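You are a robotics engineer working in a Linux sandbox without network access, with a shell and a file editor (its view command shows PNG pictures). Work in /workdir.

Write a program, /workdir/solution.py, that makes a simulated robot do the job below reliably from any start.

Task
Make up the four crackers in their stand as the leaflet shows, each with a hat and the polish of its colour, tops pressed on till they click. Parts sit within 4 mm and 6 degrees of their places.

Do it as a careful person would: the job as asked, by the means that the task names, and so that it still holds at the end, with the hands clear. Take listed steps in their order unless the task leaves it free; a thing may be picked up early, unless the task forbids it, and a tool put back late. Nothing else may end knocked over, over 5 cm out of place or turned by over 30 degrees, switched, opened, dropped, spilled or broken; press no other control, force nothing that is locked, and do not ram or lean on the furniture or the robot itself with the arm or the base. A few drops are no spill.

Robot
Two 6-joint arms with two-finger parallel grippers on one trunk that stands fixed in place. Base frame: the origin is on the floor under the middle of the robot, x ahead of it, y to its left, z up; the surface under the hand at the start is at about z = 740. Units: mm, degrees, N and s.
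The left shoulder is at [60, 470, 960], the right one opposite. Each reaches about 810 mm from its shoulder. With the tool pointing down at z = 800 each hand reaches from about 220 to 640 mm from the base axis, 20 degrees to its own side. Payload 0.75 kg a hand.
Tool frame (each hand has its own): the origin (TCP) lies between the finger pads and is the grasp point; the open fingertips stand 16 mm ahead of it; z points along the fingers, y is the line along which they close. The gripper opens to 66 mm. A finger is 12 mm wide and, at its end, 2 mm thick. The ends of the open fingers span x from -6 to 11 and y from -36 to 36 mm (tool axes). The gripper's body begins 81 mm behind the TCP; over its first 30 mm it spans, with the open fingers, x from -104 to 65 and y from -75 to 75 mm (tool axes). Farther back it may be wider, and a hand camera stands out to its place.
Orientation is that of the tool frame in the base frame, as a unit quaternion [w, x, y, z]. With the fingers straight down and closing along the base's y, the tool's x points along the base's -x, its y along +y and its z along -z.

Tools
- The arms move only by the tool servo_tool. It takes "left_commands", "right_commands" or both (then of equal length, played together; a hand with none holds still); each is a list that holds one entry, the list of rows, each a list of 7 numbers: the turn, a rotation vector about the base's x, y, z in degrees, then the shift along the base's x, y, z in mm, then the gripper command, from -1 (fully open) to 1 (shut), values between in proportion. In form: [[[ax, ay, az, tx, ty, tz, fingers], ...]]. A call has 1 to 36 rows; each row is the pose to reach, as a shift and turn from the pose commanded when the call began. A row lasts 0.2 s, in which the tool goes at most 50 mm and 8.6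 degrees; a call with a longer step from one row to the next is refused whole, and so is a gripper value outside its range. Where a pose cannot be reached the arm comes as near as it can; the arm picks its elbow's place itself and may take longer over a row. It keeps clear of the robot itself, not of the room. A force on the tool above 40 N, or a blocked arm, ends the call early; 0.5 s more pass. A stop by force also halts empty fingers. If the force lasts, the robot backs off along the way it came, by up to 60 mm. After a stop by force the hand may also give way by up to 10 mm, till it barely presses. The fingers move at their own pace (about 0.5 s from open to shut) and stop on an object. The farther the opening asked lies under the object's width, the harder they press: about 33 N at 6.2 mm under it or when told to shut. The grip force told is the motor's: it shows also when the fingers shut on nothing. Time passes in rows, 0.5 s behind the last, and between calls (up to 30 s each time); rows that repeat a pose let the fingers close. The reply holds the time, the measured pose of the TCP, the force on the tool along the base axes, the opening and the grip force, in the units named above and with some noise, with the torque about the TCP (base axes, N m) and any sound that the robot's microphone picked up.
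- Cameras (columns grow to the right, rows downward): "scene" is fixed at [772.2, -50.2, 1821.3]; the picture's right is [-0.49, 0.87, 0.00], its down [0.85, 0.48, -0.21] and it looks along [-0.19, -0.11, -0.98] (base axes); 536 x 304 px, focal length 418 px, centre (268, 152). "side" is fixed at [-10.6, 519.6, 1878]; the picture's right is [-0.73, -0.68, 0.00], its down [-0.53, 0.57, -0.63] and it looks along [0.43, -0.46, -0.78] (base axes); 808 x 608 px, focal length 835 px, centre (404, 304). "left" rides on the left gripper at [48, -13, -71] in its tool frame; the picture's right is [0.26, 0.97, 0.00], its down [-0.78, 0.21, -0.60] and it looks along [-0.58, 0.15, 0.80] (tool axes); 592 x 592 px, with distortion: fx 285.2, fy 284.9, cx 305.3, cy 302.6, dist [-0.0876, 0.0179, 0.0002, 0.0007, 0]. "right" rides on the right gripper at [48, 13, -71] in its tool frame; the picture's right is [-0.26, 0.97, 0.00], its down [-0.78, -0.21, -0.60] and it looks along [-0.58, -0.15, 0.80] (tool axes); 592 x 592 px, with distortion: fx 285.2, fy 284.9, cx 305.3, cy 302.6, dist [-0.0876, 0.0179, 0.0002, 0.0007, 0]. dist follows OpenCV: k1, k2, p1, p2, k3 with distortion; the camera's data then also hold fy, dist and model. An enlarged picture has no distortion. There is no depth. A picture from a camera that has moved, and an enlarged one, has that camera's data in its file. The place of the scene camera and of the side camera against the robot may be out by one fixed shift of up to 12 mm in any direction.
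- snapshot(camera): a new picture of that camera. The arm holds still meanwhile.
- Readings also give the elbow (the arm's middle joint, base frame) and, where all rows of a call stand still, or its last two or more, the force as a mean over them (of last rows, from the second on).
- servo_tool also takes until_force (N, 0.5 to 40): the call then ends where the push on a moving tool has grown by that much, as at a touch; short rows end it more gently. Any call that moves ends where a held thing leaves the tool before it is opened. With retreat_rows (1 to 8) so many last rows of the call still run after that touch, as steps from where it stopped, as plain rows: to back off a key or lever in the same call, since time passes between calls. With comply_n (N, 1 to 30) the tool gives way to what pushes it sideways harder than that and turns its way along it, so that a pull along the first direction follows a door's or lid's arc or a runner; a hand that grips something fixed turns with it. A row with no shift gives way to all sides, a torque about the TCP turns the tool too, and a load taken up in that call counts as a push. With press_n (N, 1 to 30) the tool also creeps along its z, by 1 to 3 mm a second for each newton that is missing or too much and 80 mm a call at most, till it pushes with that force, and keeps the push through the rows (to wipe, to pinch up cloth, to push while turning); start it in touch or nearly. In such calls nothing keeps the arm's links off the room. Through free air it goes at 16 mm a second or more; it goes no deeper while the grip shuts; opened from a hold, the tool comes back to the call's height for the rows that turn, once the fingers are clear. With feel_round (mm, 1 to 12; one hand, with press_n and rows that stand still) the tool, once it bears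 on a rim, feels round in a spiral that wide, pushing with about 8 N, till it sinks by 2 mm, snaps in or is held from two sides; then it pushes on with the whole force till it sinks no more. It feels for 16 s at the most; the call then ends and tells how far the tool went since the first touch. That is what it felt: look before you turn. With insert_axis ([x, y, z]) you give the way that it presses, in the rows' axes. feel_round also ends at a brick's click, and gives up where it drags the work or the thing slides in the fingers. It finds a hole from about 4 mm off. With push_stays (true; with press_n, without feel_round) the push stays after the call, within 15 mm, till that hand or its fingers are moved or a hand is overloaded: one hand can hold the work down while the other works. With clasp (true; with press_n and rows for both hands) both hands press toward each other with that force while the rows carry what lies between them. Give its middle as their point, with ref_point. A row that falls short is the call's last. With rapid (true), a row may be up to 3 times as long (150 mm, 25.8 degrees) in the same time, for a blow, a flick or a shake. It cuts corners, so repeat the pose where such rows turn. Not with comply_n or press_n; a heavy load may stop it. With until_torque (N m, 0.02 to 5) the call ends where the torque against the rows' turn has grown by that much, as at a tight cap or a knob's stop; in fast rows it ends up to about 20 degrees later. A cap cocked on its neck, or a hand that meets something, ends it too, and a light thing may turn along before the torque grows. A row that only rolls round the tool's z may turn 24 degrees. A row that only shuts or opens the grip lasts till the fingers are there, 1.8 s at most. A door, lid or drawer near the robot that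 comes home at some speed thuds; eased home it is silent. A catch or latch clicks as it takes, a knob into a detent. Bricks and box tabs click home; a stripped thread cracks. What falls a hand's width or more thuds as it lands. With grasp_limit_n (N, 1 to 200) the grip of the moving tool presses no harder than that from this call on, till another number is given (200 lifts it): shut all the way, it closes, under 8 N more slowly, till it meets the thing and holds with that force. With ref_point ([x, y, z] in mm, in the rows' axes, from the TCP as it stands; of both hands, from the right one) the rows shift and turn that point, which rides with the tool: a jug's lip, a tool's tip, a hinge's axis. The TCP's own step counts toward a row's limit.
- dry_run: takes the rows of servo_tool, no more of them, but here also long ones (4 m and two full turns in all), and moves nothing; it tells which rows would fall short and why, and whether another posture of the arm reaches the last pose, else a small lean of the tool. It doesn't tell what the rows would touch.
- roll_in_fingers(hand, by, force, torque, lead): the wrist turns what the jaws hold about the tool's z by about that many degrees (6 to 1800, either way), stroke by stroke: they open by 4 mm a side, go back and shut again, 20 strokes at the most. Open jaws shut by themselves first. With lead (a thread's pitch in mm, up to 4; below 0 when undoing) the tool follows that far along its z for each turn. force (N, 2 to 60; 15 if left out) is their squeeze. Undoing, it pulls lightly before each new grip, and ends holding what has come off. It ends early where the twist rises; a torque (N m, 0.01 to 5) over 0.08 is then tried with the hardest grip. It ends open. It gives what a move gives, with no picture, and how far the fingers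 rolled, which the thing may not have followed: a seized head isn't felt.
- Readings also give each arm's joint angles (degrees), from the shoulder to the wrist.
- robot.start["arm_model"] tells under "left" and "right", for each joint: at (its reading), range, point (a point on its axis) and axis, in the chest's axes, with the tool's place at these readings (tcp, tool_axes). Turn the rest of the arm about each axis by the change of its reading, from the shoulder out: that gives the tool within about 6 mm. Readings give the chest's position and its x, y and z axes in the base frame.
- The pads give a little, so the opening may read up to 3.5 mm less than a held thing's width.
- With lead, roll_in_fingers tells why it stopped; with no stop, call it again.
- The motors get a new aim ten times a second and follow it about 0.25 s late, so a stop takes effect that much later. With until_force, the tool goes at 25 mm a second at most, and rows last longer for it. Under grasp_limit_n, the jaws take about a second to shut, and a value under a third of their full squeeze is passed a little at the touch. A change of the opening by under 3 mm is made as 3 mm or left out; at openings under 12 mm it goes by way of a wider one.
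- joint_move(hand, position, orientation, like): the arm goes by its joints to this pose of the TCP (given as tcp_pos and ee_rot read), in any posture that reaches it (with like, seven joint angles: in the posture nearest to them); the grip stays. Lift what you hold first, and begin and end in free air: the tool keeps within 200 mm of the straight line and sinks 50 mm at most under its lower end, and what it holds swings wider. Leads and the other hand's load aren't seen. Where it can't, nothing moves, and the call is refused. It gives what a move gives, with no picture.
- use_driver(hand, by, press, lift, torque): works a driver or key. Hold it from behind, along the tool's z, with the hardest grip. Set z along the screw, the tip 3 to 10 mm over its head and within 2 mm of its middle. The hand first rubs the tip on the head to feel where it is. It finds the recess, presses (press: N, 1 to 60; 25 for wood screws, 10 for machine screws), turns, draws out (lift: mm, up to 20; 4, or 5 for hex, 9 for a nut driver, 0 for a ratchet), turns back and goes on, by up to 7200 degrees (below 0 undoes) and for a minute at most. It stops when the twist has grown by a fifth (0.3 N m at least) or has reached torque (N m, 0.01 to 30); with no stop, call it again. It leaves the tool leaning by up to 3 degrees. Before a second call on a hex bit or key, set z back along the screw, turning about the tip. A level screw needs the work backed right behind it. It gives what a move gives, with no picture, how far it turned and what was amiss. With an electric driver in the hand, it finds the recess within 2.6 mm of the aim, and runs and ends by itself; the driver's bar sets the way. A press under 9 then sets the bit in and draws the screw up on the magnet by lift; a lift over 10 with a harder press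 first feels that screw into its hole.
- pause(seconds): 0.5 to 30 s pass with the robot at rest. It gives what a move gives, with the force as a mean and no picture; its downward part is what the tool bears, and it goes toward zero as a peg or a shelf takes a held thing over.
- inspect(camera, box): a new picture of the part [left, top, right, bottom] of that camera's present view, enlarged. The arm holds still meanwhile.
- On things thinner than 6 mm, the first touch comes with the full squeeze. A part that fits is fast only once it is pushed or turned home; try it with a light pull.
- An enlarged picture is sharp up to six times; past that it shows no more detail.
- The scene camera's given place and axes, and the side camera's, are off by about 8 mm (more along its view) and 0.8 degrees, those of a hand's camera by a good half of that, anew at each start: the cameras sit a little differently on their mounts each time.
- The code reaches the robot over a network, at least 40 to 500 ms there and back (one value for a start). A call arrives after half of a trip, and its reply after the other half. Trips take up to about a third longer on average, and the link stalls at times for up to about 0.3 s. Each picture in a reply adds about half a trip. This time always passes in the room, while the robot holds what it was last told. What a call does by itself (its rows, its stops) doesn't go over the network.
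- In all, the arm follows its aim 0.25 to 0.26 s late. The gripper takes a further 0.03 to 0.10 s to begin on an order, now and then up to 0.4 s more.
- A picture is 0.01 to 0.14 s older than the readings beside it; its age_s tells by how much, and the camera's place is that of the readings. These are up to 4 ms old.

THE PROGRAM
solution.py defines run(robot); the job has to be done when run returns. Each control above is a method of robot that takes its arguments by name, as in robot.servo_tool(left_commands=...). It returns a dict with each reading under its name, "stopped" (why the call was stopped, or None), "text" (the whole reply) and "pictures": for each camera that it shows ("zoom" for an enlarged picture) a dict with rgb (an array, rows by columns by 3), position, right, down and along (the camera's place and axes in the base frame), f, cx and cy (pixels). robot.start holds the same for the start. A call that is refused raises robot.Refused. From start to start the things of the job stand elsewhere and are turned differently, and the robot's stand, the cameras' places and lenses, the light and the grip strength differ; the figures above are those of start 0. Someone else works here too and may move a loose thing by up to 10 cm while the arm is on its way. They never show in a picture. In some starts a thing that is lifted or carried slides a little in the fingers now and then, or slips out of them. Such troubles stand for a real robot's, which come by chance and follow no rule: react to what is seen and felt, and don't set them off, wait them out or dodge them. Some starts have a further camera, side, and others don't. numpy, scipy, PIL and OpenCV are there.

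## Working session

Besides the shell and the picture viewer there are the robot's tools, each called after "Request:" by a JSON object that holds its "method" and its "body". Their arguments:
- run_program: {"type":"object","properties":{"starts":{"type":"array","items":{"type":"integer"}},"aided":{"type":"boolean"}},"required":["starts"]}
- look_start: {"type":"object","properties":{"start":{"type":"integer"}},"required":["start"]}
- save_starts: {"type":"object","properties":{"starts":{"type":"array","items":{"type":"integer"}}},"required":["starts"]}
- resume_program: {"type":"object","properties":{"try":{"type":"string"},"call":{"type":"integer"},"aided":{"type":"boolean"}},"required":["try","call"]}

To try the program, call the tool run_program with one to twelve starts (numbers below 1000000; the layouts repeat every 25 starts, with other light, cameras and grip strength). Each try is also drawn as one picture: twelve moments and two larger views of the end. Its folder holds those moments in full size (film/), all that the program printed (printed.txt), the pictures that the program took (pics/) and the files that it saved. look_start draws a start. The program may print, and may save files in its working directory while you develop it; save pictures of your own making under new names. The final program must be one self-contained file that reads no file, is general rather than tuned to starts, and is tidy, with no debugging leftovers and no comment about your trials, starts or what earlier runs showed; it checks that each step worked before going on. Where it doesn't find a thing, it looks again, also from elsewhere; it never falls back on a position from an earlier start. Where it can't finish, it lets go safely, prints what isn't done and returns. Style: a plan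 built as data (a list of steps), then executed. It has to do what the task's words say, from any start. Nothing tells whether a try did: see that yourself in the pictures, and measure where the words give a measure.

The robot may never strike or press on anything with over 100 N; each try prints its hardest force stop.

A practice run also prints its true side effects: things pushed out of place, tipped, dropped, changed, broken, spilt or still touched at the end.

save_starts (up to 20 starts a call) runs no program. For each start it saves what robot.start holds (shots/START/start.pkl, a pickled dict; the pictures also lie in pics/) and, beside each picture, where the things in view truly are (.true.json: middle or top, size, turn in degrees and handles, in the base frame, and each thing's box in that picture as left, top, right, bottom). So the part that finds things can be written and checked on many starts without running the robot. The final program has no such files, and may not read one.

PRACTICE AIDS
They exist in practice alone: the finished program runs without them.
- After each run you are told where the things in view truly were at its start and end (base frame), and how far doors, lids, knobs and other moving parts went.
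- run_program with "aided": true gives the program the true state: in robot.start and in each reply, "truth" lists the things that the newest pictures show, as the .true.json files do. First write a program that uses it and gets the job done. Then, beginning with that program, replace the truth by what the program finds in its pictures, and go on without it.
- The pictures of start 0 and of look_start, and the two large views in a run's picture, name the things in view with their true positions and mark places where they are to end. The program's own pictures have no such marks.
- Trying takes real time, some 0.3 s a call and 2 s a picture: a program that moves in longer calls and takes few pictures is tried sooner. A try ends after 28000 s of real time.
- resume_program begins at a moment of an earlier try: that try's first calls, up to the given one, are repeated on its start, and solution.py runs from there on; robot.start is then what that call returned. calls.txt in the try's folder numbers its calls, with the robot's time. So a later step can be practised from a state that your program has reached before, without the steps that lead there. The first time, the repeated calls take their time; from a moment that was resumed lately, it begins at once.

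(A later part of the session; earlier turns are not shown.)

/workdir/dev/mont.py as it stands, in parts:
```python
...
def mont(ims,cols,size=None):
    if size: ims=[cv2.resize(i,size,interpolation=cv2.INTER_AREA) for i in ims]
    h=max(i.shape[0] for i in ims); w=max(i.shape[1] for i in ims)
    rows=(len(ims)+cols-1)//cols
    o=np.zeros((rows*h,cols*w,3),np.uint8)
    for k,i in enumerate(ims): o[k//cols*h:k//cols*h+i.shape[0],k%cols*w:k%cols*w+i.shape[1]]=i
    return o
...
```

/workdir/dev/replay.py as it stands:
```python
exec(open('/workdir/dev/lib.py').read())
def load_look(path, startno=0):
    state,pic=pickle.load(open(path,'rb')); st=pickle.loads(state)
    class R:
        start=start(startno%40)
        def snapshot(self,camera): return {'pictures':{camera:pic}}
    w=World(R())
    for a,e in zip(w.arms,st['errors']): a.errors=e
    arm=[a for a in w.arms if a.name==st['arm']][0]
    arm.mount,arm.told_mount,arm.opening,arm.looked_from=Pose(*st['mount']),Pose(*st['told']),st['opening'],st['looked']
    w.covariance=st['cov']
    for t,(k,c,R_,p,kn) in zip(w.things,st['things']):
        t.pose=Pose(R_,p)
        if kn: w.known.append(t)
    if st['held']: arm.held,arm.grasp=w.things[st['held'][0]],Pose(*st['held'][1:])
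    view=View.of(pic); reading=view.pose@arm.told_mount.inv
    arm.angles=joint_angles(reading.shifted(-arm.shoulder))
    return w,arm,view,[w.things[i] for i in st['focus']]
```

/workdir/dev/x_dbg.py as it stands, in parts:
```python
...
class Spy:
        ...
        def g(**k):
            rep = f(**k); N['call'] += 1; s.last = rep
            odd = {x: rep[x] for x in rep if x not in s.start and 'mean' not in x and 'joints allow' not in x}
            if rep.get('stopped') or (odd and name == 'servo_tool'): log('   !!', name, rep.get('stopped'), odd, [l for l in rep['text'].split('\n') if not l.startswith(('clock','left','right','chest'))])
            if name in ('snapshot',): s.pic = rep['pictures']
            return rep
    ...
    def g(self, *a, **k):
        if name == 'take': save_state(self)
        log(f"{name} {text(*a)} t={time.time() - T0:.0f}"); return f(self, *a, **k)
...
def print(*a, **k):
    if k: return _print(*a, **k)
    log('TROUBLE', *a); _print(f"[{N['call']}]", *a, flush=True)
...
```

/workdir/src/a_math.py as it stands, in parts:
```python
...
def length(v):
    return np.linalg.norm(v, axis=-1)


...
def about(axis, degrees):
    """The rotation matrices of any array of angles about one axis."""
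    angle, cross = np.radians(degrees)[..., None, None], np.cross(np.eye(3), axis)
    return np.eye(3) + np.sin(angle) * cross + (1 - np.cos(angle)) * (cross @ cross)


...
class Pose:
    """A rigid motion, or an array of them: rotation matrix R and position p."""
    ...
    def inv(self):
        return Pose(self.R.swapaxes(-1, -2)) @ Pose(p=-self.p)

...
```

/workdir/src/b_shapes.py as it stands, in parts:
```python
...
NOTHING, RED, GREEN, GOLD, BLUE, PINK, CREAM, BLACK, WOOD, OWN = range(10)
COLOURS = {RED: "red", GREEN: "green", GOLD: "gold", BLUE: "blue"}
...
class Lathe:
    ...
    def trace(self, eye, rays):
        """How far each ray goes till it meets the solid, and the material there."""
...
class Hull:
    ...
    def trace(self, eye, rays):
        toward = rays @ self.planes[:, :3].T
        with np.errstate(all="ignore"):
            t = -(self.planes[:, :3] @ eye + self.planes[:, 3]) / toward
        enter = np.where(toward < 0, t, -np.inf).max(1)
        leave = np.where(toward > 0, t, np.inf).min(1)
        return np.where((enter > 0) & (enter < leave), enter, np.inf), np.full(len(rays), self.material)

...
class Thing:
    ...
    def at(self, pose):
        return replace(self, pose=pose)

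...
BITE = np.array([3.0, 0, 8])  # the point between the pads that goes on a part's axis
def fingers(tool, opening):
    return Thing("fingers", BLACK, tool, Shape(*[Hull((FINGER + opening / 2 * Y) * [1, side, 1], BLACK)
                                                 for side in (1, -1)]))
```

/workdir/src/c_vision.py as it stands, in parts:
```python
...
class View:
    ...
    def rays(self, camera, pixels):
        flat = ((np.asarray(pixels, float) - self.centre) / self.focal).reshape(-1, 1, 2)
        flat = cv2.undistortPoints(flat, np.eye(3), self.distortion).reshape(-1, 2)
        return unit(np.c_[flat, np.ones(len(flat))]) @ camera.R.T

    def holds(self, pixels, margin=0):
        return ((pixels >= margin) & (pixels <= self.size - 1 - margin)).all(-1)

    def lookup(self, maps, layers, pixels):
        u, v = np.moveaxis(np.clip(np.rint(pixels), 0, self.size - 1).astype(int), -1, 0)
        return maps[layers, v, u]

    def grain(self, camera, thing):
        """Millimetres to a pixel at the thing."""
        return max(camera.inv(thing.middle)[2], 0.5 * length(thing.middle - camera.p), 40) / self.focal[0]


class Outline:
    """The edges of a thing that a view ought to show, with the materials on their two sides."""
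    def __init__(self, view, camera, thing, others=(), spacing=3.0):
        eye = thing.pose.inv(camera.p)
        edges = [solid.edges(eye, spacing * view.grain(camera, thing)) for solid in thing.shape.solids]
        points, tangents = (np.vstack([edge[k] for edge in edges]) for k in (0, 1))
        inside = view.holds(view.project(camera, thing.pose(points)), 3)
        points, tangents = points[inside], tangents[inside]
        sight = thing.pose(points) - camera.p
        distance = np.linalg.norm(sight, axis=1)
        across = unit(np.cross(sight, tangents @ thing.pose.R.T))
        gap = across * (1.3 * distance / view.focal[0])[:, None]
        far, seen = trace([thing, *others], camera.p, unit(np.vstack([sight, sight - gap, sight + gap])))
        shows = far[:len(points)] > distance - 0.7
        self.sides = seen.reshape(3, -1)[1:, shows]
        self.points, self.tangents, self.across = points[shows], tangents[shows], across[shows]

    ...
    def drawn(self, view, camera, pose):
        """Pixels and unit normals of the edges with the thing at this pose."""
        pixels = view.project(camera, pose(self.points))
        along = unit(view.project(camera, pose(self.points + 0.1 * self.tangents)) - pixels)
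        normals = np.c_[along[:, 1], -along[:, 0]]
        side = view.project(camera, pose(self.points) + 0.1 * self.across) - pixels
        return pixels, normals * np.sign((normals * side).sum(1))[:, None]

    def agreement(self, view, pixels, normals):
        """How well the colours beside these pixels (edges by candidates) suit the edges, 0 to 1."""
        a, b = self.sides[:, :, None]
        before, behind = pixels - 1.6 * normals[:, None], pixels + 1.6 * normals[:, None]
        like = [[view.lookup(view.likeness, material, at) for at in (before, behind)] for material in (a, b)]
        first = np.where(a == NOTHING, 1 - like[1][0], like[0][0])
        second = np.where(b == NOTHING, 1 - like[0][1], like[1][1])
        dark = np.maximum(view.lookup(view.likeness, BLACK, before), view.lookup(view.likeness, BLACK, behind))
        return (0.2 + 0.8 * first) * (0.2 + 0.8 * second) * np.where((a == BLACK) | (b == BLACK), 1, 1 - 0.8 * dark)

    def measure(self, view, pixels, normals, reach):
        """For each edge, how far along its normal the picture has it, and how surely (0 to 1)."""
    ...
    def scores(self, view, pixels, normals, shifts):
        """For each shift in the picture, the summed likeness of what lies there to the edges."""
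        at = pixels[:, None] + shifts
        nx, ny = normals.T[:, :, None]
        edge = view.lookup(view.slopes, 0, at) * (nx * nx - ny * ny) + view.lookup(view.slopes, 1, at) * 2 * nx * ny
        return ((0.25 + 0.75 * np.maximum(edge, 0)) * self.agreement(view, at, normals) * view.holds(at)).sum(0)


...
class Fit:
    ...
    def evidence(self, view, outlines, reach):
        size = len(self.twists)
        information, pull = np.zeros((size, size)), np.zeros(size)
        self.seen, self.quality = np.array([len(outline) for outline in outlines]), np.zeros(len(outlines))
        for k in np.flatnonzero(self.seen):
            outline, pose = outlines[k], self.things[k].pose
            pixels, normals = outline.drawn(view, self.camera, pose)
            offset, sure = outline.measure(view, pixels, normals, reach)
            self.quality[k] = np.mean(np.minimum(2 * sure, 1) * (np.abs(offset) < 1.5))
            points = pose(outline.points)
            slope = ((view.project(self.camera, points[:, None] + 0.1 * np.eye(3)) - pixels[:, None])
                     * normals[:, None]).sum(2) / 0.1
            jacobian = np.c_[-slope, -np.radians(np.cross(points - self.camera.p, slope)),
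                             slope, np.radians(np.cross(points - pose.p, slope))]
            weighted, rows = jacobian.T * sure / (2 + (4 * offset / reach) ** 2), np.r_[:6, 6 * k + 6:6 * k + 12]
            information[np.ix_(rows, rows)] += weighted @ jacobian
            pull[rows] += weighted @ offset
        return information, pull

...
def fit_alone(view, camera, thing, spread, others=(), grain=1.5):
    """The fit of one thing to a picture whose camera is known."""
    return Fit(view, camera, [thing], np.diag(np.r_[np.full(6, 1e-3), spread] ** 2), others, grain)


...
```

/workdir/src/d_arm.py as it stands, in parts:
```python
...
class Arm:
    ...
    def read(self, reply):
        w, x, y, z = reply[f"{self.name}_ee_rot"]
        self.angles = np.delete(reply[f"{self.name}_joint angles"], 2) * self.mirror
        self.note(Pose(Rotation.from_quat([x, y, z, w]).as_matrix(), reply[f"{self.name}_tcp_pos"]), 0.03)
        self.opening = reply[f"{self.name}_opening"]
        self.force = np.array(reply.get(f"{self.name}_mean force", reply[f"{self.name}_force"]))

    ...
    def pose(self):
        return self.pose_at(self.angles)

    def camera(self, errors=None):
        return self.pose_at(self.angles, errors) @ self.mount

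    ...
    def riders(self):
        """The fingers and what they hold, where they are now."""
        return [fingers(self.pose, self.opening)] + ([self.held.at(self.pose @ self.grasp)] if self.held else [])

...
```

View /tmp/a.png

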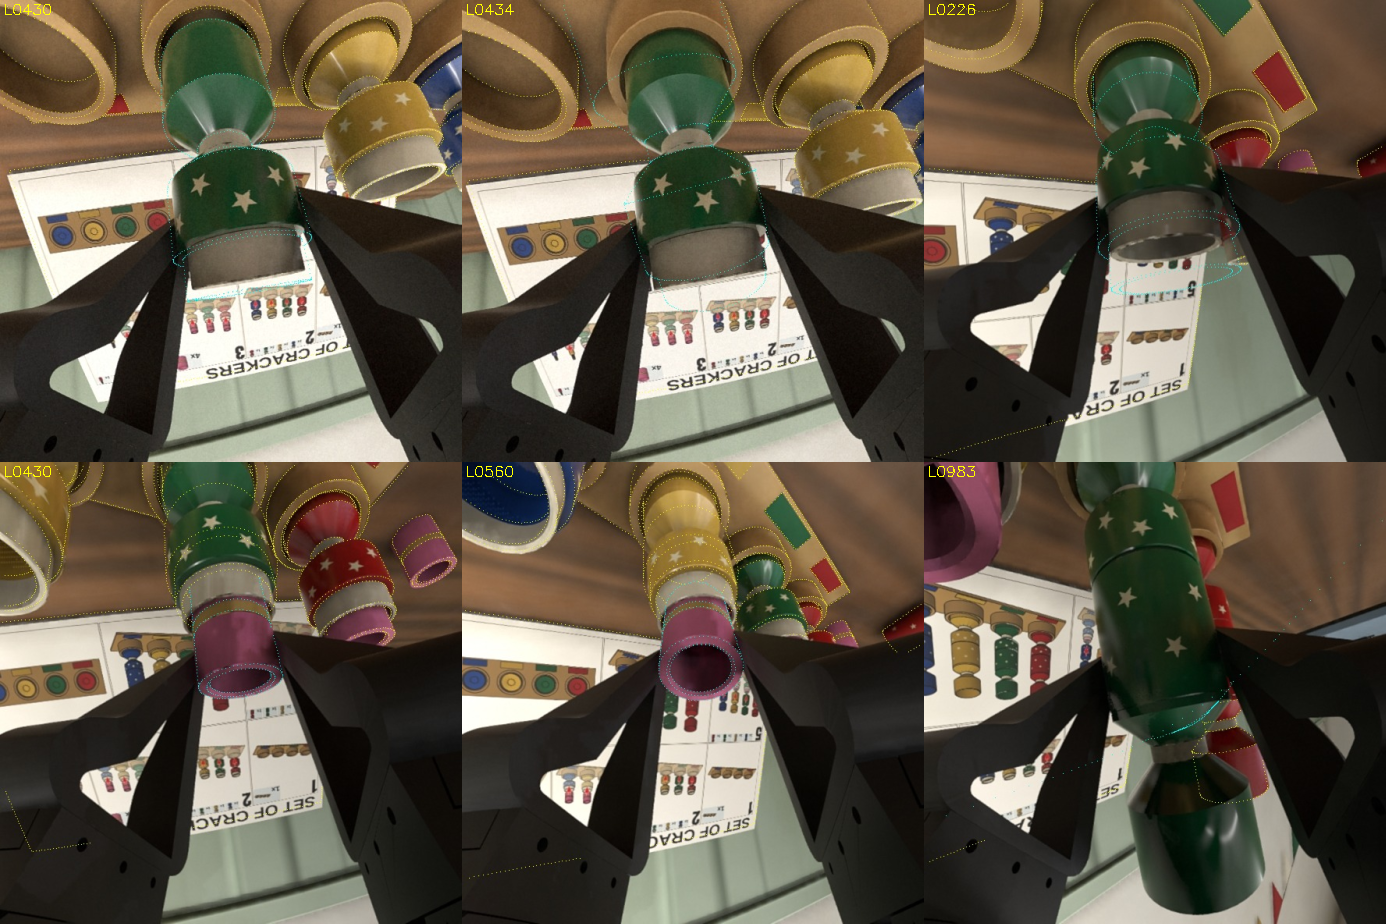

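```bash
cd /workdir && cat > dev/hsvstat.py <<'EOF'
exec(open('/workdir/dev/replay.py').read())
# samples (material, rgb, held?) from saved looks, by ray tracing the state that the NEXT look started from
out=[]
for run in sys.argv[1:]:
    fs=sorted(glob.glob(run+'/L*.pkl'))
    for f in fs[8::4]:
        w,arm,view,focus=load_look(f)
        cam=arm.camera(); g=np.stack(np.meshgrid(np.arange(6,590,6.),np.arange(6,590,6.)),-1)
        th=[t for t in w.known if t.kind!='leaflet']+arm.riders()
        far,seen=trace(th,cam.p,view.rays(cam,g.reshape(-1,2))); seen=seen.reshape(g.shape[:2]).astype(np.uint8); far=far.reshape(seen.shape)
        k=np.ones((3,3),np.uint8); pure=(cv2.erode(seen,k)==cv2.dilate(seen,k))
        im=cv2.blur(view.image,(2,2))[6:590:6,6:590:6]
        out.append(np.c_[seen[pure],im[pure],np.minimum(far[pure],999),np.full(pure.sum(),len(out))])
D=np.vstack(out); np.save('/tmp/hsv.npy',D)
hsv=cv2.cvtColor((D[None,:,1:4]/255).astype(np.float32),cv2.COLOR_RGB2HSV)[0]; hsv[:,0]=np.where(hsv[:,0]>280,hsv[:,0]-360,hsv[:,0])
for m,n in enumerate('NOTHING RED GREEN GOLD BLUE PINK CREAM BLACK WOOD'.split()):
    k=D[:,0]==m; print(n,k.sum(),*[np.percentile(hsv[k,i],[3,10,25,50,75,90,97]) for i in range(3)])
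EOF
OMP_NUM_THREADS=1 python dev/hsvstat.py runs/023_start0 runs/023_start3
cat > dev/sure.py <<'EOF'
exec(open('/workdir/dev/replay.py').read())
ims=[]
for f in sys.argv[1:]:
    w,arm,view,focus=load_look(f)
    around=[fingers(Pose(),arm.opening),*[t.at(arm.pose.inv@t.pose) for t in w.known]]
    fit=fit_alone(view,arm.mount,arm.held.at(arm.grasp),[2,1,2,1,2,1],around)
    o=Outline(view,arm.mount,fit.things[0],around,spacing=5); px,nm=o.drawn(view,arm.mount,fit.things[0].pose); off,sure=o.measure(view,px,nm,4)
    im=(255*(view.image/255)**0.6).astype(np.uint8)[:,:,::-1].copy()
    for p,n,d,s in zip(px,nm,off,sure):
        col=(0,255,0) if s>.4 and abs(d)<1.5 else (0,255,255) if s>.4 else (0,0,255)
        cv2.circle(im,tuple(np.rint(p).astype(int)),1,col,-1)
    cv2.putText(im,f"{f[-9:-4]} {fit.quality[0]:.2f} {fit.presence[0]:.2f}",(100,14),0,.5,(0,255,255),1); ims.append(im[:,90:500])
cv2.imwrite('/tmp/a.png',mont(ims,3))
EOF
ls runs/023_start3/L097*.pkl runs/023_start3/L098*.pkl | xargs -n1 basename | tr '\n' ' '; python dev/sure.py runs/023_start0/L0426.pkl runs/023_start0/L0428.pkl runs/023_start3/L0983.pkl runs/023_start0/L0896.pkl runs/023_start0/L0766.pkl runs/023_start3/L0877.pkl
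```

```text
NOTHING 818521 [  8.68  25.07  26.52  30.53  48.57  87.86 140.  ] [0.   0.04 0.11 0.27 0.42 0.47 0.51] [0.09 0.16 0.41 0.56 0.75 0.96 1.  ]
RED 29510 [-2.11 -0.99  0.3   2.22  5.12  8.73 17.24] [0.31 0.51 0.65 0.78 0.85 0.89 0.94] [0.19 0.27 0.34 0.44 0.56 0.7  0.86]
GREEN 33260 [ 50.29  81.69 104.31 122.35 133.88 139.69 144.68] [0.16 0.26 0.37 0.47 0.54 0.67 0.89] [0.09 0.15 0.2  0.26 0.34 0.44 0.59]
GOLD 23297 [33.88 36.81 38.27 39.65 41.02 42.57 51.68] [0.27 0.45 0.57 0.66 0.7  0.73 0.8 ] [0.24 0.34 0.44 0.56 0.72 0.88 1.  ]
BLUE 39182 [ 26.74 218.08 221.47 225.07 228.93 235.38 249.6 ] [0.12 0.26 0.4  0.5  0.59 0.72 0.81] [0.14 0.22 0.3  0.38 0.46 0.56 0.68]
PINK 12913 [-23.54 -21.05 -19.23 -17.21 -14.87 -11.93  -7.05] [0.39 0.44 0.47 0.49 0.51 0.54 0.65] [0.15 0.24 0.35 0.47 0.61 0.74 0.91]
CREAM 17853 [29.43 32.55 34.94 37.39 40.   42.56 46.4 ] [0.13 0.17 0.2  0.23 0.27 0.29 0.34] [0.21 0.28 0.36 0.47 0.58 0.69 0.81]
BLACK 369245 [  0.    18.    25.71  32.4   42.35  64.   132.  ] [0.02 0.05 0.11 0.2  0.41 0.54 0.65] [0.04 0.07 0.09 0.14 0.19 0.31 0.8 ]
WOOD 45190 [29.46 30.37 31.3  32.38 33.68 35.   36.31] [0.42 0.46 0.48 0.52 0.57 0.61 0.66] [0.25 0.31 0.39 0.52 0.65 0.76 0.86]
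L0971.pkl L0973.pkl L0975.pkl L0981.pkl L0983.pkl 
```

View /tmp/a.png

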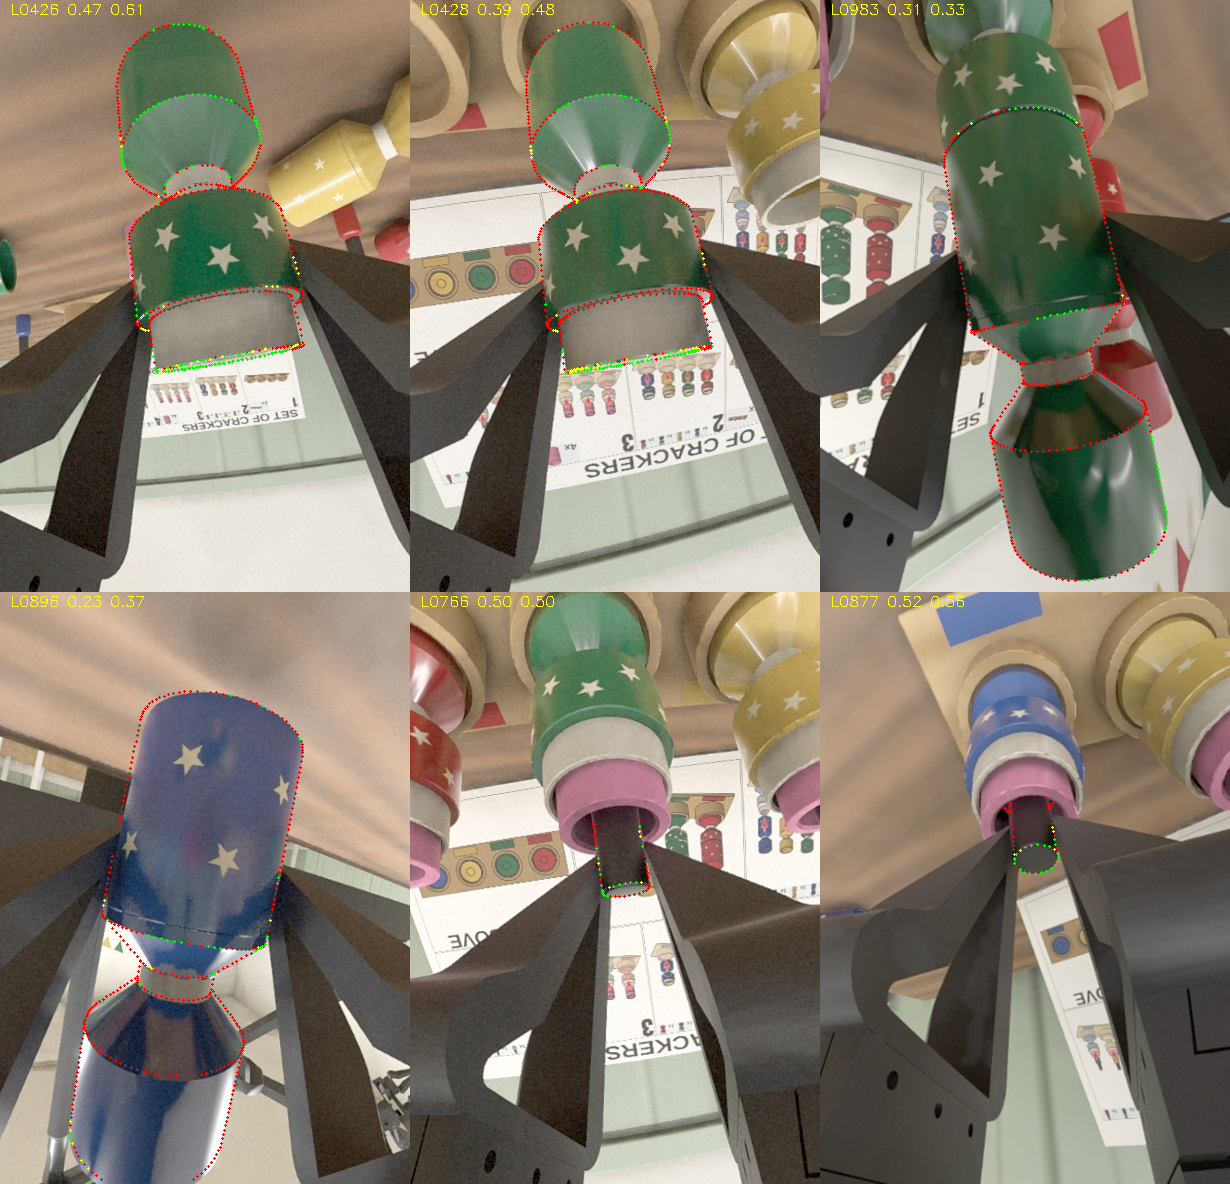

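```bash
cd /workdir && python - <<'EOF'
def sub(f,a,b):
    s=open(f).read(); assert s.count(a)==1,(f,a,s.count(a)); open(f,'w').write(s.replace(a,b))
f='src/c_vision.py'
sub(f,'''        self.sides = seen.reshape(3, -1)[1:, shows]
''','''        self.sides, self.gloss = seen.reshape(3, -1)[1:, shows], 2.0 / view.grain(camera, thing)
''')
sub(f,'''        first = np.where(a == NOTHING, 1 - like[1][0], like[0][0])
        second = np.where(b == NOTHING, 1 - like[0][1], like[1][1])
''','''        deeper = self.gloss * normals[:, None]  # foil mirrors its surroundings near its contour
        first = np.where(a == NOTHING, 1 - like[1][0], np.maximum(like[0][0], 0.7 * view.lookup(view.likeness, a, before - deeper)))
        second = np.where(b == NOTHING, 1 - like[0][1], np.maximum(like[1][1], 0.7 * view.lookup(view.likeness, b, behind + deeper)))
''')
sub(f,'''        at = pixels[:, None] + shifts
        nx, ny = normals.T[:, :, None]
        edge = view.lookup(view.slopes, 0, at) * (nx * nx - ny * ny) + view.lookup(view.slopes, 1, at) * 2 * nx * ny
        return ((0.25 + 0.75 * np.maximum(edge, 0)) * self.agreement(view, at, normals) * view.holds(at)).sum(0)
''','''        at = pixels[:, None] + shifts
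        edge = np.maximum(view.edginess(at, normals[:, None]), 0)
        return ((0.25 + 0.75 * edge) * self.agreement(view, at, normals) * view.holds(at)).sum(0)
''')
sub(f,'''    def grain(self, camera, thing):''','''    def edginess(self, pixels, normals):
        """1 where the picture has an edge with this normal, -1 where it has one across it, 0 where it has none."""
        nx, ny = np.moveaxis(normals, -1, 0)
        return self.lookup(self.slopes, 0, pixels) * (nx * nx - ny * ny) + self.lookup(self.slopes, 1, pixels) * 2 * nx * ny

    def grain(self, camera, thing):''')
sub(f,'''            points = pose(outline.points)
''','''            self.crisp[k] = np.mean(np.clip(2.5 * view.edginess(pixels, normals) - 1, 0, 1))
            points = pose(outline.points)
''')
sub(f,'''        for k in np.flatnonzero(self.seen):''','''        self.crisp = np.zeros(len(outlines))
        for k in np.flatnonzero(self.seen):''')
EOF
cat > /tmp/j.py <<'EOF'
exec(open('/workdir/dev/replay.py').read())
rng=np.random.default_rng(0); rows=[]
for run in sys.argv[1:]:
  for f in sorted(glob.glob(run+'/L*.pkl'))[8::5]:
    w,arm,view,focus=load_look(f)
    if arm.held:
        around=[fingers(Pose(),arm.opening),*[t.at(arm.pose.inv@t.pose) for t in w.known]]
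        fit=fit_alone(view,arm.mount,arm.held.at(arm.grasp),[4,2,4,3,6,3],around); out=[]
        for slide,pivot in ((10,0),(0,20),(-10,-20),(0,-45)):
            g=Pose(about(Y,pivot),BITE)@Pose(p=-BITE)@arm.grasp@Pose(p=slide*Z)
            f2=fit_alone(view,arm.mount,arm.held.at(g),[4,2,4,3,6,3],around)
            same=length(f2.things[0].pose.p-fit.things[0].pose.p)<3
            out.append('same' if same else f"{f2.presence[0]:.2f}/{f2.crisp[0]:.2f}")
        print(f[-9:-4],'held',arm.held.kind,COLOURS.get(arm.held.colour,''),fit.seen[0],f"q{fit.quality[0]:.2f} p{fit.presence[0]:.2f} c{fit.crisp[0]:.2f}",*out)
EOF
OMP_NUM_THREADS=1 python /tmp/j.py runs/023_start0 runs/023_start3 | sort -k3,4 | awk '{print}' | cut -c1-110 | awk 'NR%2==0'
```

```text
L0080 held base blue 722 q0.68 p0.79 c0.72 0.31/0.15 0.66/0.19 0.25/0.06 0.30/0.17
L0104 held base blue 717 q0.74 p0.81 c0.70 0.38/0.18 0.72/0.16 0.26/0.07 0.29/0.15
L0141 held base blue 699 q0.70 p0.75 c0.75 0.31/0.18 0.59/0.13 0.30/0.19 0.26/0.12
L0166 held base blue 699 q0.71 p0.81 c0.69 0.35/0.17 0.44/0.14 0.31/0.19 0.34/0.12
L0209 held base blue 700 q0.66 p0.73 c0.70 0.34/0.16 0.37/0.12 0.28/0.11 0.29/0.11
L0246 held base blue 618 q0.62 p0.69 c0.68 0.25/0.16 0.66/0.15 0.26/0.10 0.31/0.18
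L0271 held base blue 619 q0.64 p0.75 c0.70 0.28/0.15 0.61/0.17 0.25/0.11 0.29/0.16
L0357 held base blue 691 q0.53 p0.57 c0.80 0.37/0.25 0.27/0.26 0.21/0.20 0.19/0.13
L0041 held base gold 614 q0.64 p0.69 c0.65 0.35/0.17 0.45/0.18 0.26/0.10 0.25/0.10
L0179 held base green 628 q0.55 p0.61 c0.72 same 0.32/0.23 0.32/0.24 0.28/0.30
L0205 held base green 798 q0.23 p0.45 c0.26 same 0.25/0.14 0.16/0.12 0.34/0.27
L0244 held base green 768 q0.39 p0.42 c0.67 0.21/0.23 0.20/0.12 0.19/0.13 0.33/0.35
L0269 held base green 798 q0.27 p0.43 c0.28 0.30/0.15 0.27/0.14 0.16/0.11 0.38/0.25
L0321 held base green 686 q0.44 p0.44 c0.58 0.35/0.18 0.29/0.17 0.12/0.13 0.24/0.19
L0360 held base green 871 q0.27 p0.39 c0.21 0.28/0.17 0.27/0.11 0.27/0.23 0.22/0.13
L0387 held base green 750 q0.53 p0.62 c0.73 0.32/0.21 0.27/0.10 0.29/0.15 0.28/0.14
L0466 held base green 844 q0.34 p0.58 c0.41 0.29/0.18 0.32/0.17 0.29/0.21 0.25/0.11
L0041 held base red 689 q0.65 p0.72 c0.76 same 0.33/0.19 0.26/0.16 0.20/0.14
L0077 held base red 591 q0.64 p0.77 c0.71 0.27/0.15 0.46/0.26 0.27/0.15 0.28/0.11
L0101 held base red 591 q0.67 p0.79 c0.73 0.24/0.13 0.55/0.29 0.30/0.16 0.28/0.11
L0152 held base red 586 q0.62 p0.70 c0.70 0.30/0.17 0.46/0.28 0.24/0.10 0.24/0.15
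L0397 held hat  278 q0.65 p0.84 c0.58 0.32/0.30 0.69/0.45 0.32/0.14 0.51/0.14
L0600 held hat  316 q0.59 p0.76 c0.61 0.27/0.22 0.57/0.51 0.45/0.29 0.44/0.33
L0486 held hat  409 q0.62 p0.72 c0.57 0.39/0.25 0.42/0.28 0.27/0.11 0.40/0.19
L0613 held hat  418 q0.74 p0.81 c0.66 0.45/0.33 0.66/0.42 0.43/0.14 0.41/0.10
L0555 held hat  437 q0.72 p0.79 c0.71 0.38/0.29 0.66/0.55 0.45/0.18 0.35/0.12
L0448 held hat  457 q0.67 p0.72 c0.66 0.26/0.15 0.56/0.41 0.31/0.17 0.61/0.27
L0421 held hat  468 q0.60 p0.70 c0.62 0.27/0.34 0.60/0.40 0.27/0.17 0.30/0.16
L0653 held polish blue 287 q0.78 p0.90 c0.72 0.53/0.47 0.69/0.43 0.45/0.31 0.52/0.33
L0682 held polish blue 289 q0.78 p0.88 c0.72 0.49/0.43 0.68/0.46 0.42/0.31 0.53/0.34
L0740 held polish blue 246 q0.80 p0.87 c0.76 0.42/0.35 0.67/0.52 0.51/0.35 0.35/0.26
L0628 held polish gold 290 q0.81 p0.90 c0.76 0.47/0.40 0.63/0.45 0.40/0.26 0.44/0.33
L0766 held polish green 92 q0.60 p0.60 c0.67 0.37/0.32 0.39/0.28 0.41/0.31 0.36/0.19
L0833 held polish green 88 q0.72 p0.72 c0.71 0.34/0.32 0.43/0.27 0.39/0.48 0.43/0.23
L0677 held polish red 194 q0.34 p0.45 c0.28 0.48/0.32 0.63/0.61 0.38/0.15 0.46/0.35
L0729 held polish red 179 q0.67 p0.73 c0.68 0.57/0.43 0.51/0.28 0.35/0.26 0.49/0.30
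L0755 held polish red 179 q0.67 p0.77 c0.69 0.48/0.45 0.50/0.25 0.37/0.26 0.48/0.24
L0780 held polish red 181 q0.61 p0.65 c0.57 0.53/0.32 0.43/0.23 0.27/0.03 0.46/0.29
L0806 held polish red 219 q0.70 p0.78 c0.74 0.57/0.55 0.67/0.51 0.41/0.40 0.18/0.13
L0913 held top blue 536 q0.32 p0.48 c0.23 0.50/0.22 0.38/0.09 0.19/0.12 0.15/0.06
L0830 held top gold 601 q0.31 p0.47 c0.43 0.29/0.24 0.36/0.14 0.39/0.19 0.30/0.16
L0966 held top green 609 q0.39 p0.42 c0.70 0.25/0.33 0.32/0.29 0.26/0.22 0.23/0.19
L0983 held top green 612 q0.37 p0.37 c0.68 0.24/0.23 0.23/0.29 0.16/0.18 0.19/0.19
L0933 held top red 567 q0.59 p0.63 c0.83 0.40/0.41 0.32/0.16 0.34/0.22 0.29/0.17
L1026 held top red 582 q0.58 p0.80 c0.63 0.53/0.36 0.34/0.20 0.32/0.18 0.52/0.14
```

```bash
cd /workdir; wc -l src/*.py; cat dev/build.sh
```

```text
   88 src/a_math.py
  195 src/b_shapes.py
  267 src/c_vision.py
   98 src/c_z_find.py
  207 src/d_arm.py
  157 src/e_world.py
  211 src/f_plan.py
  101 src/g_crackers.py
  271 src/h_job.py
 1595 total
#!/bin/bash
# dev/build.sh [extra files]: src/*.py (+ extras) -> solution.py
cd /workdir; cat src/*.py "$@" > solution.py; python -m py_compile solution.py
```

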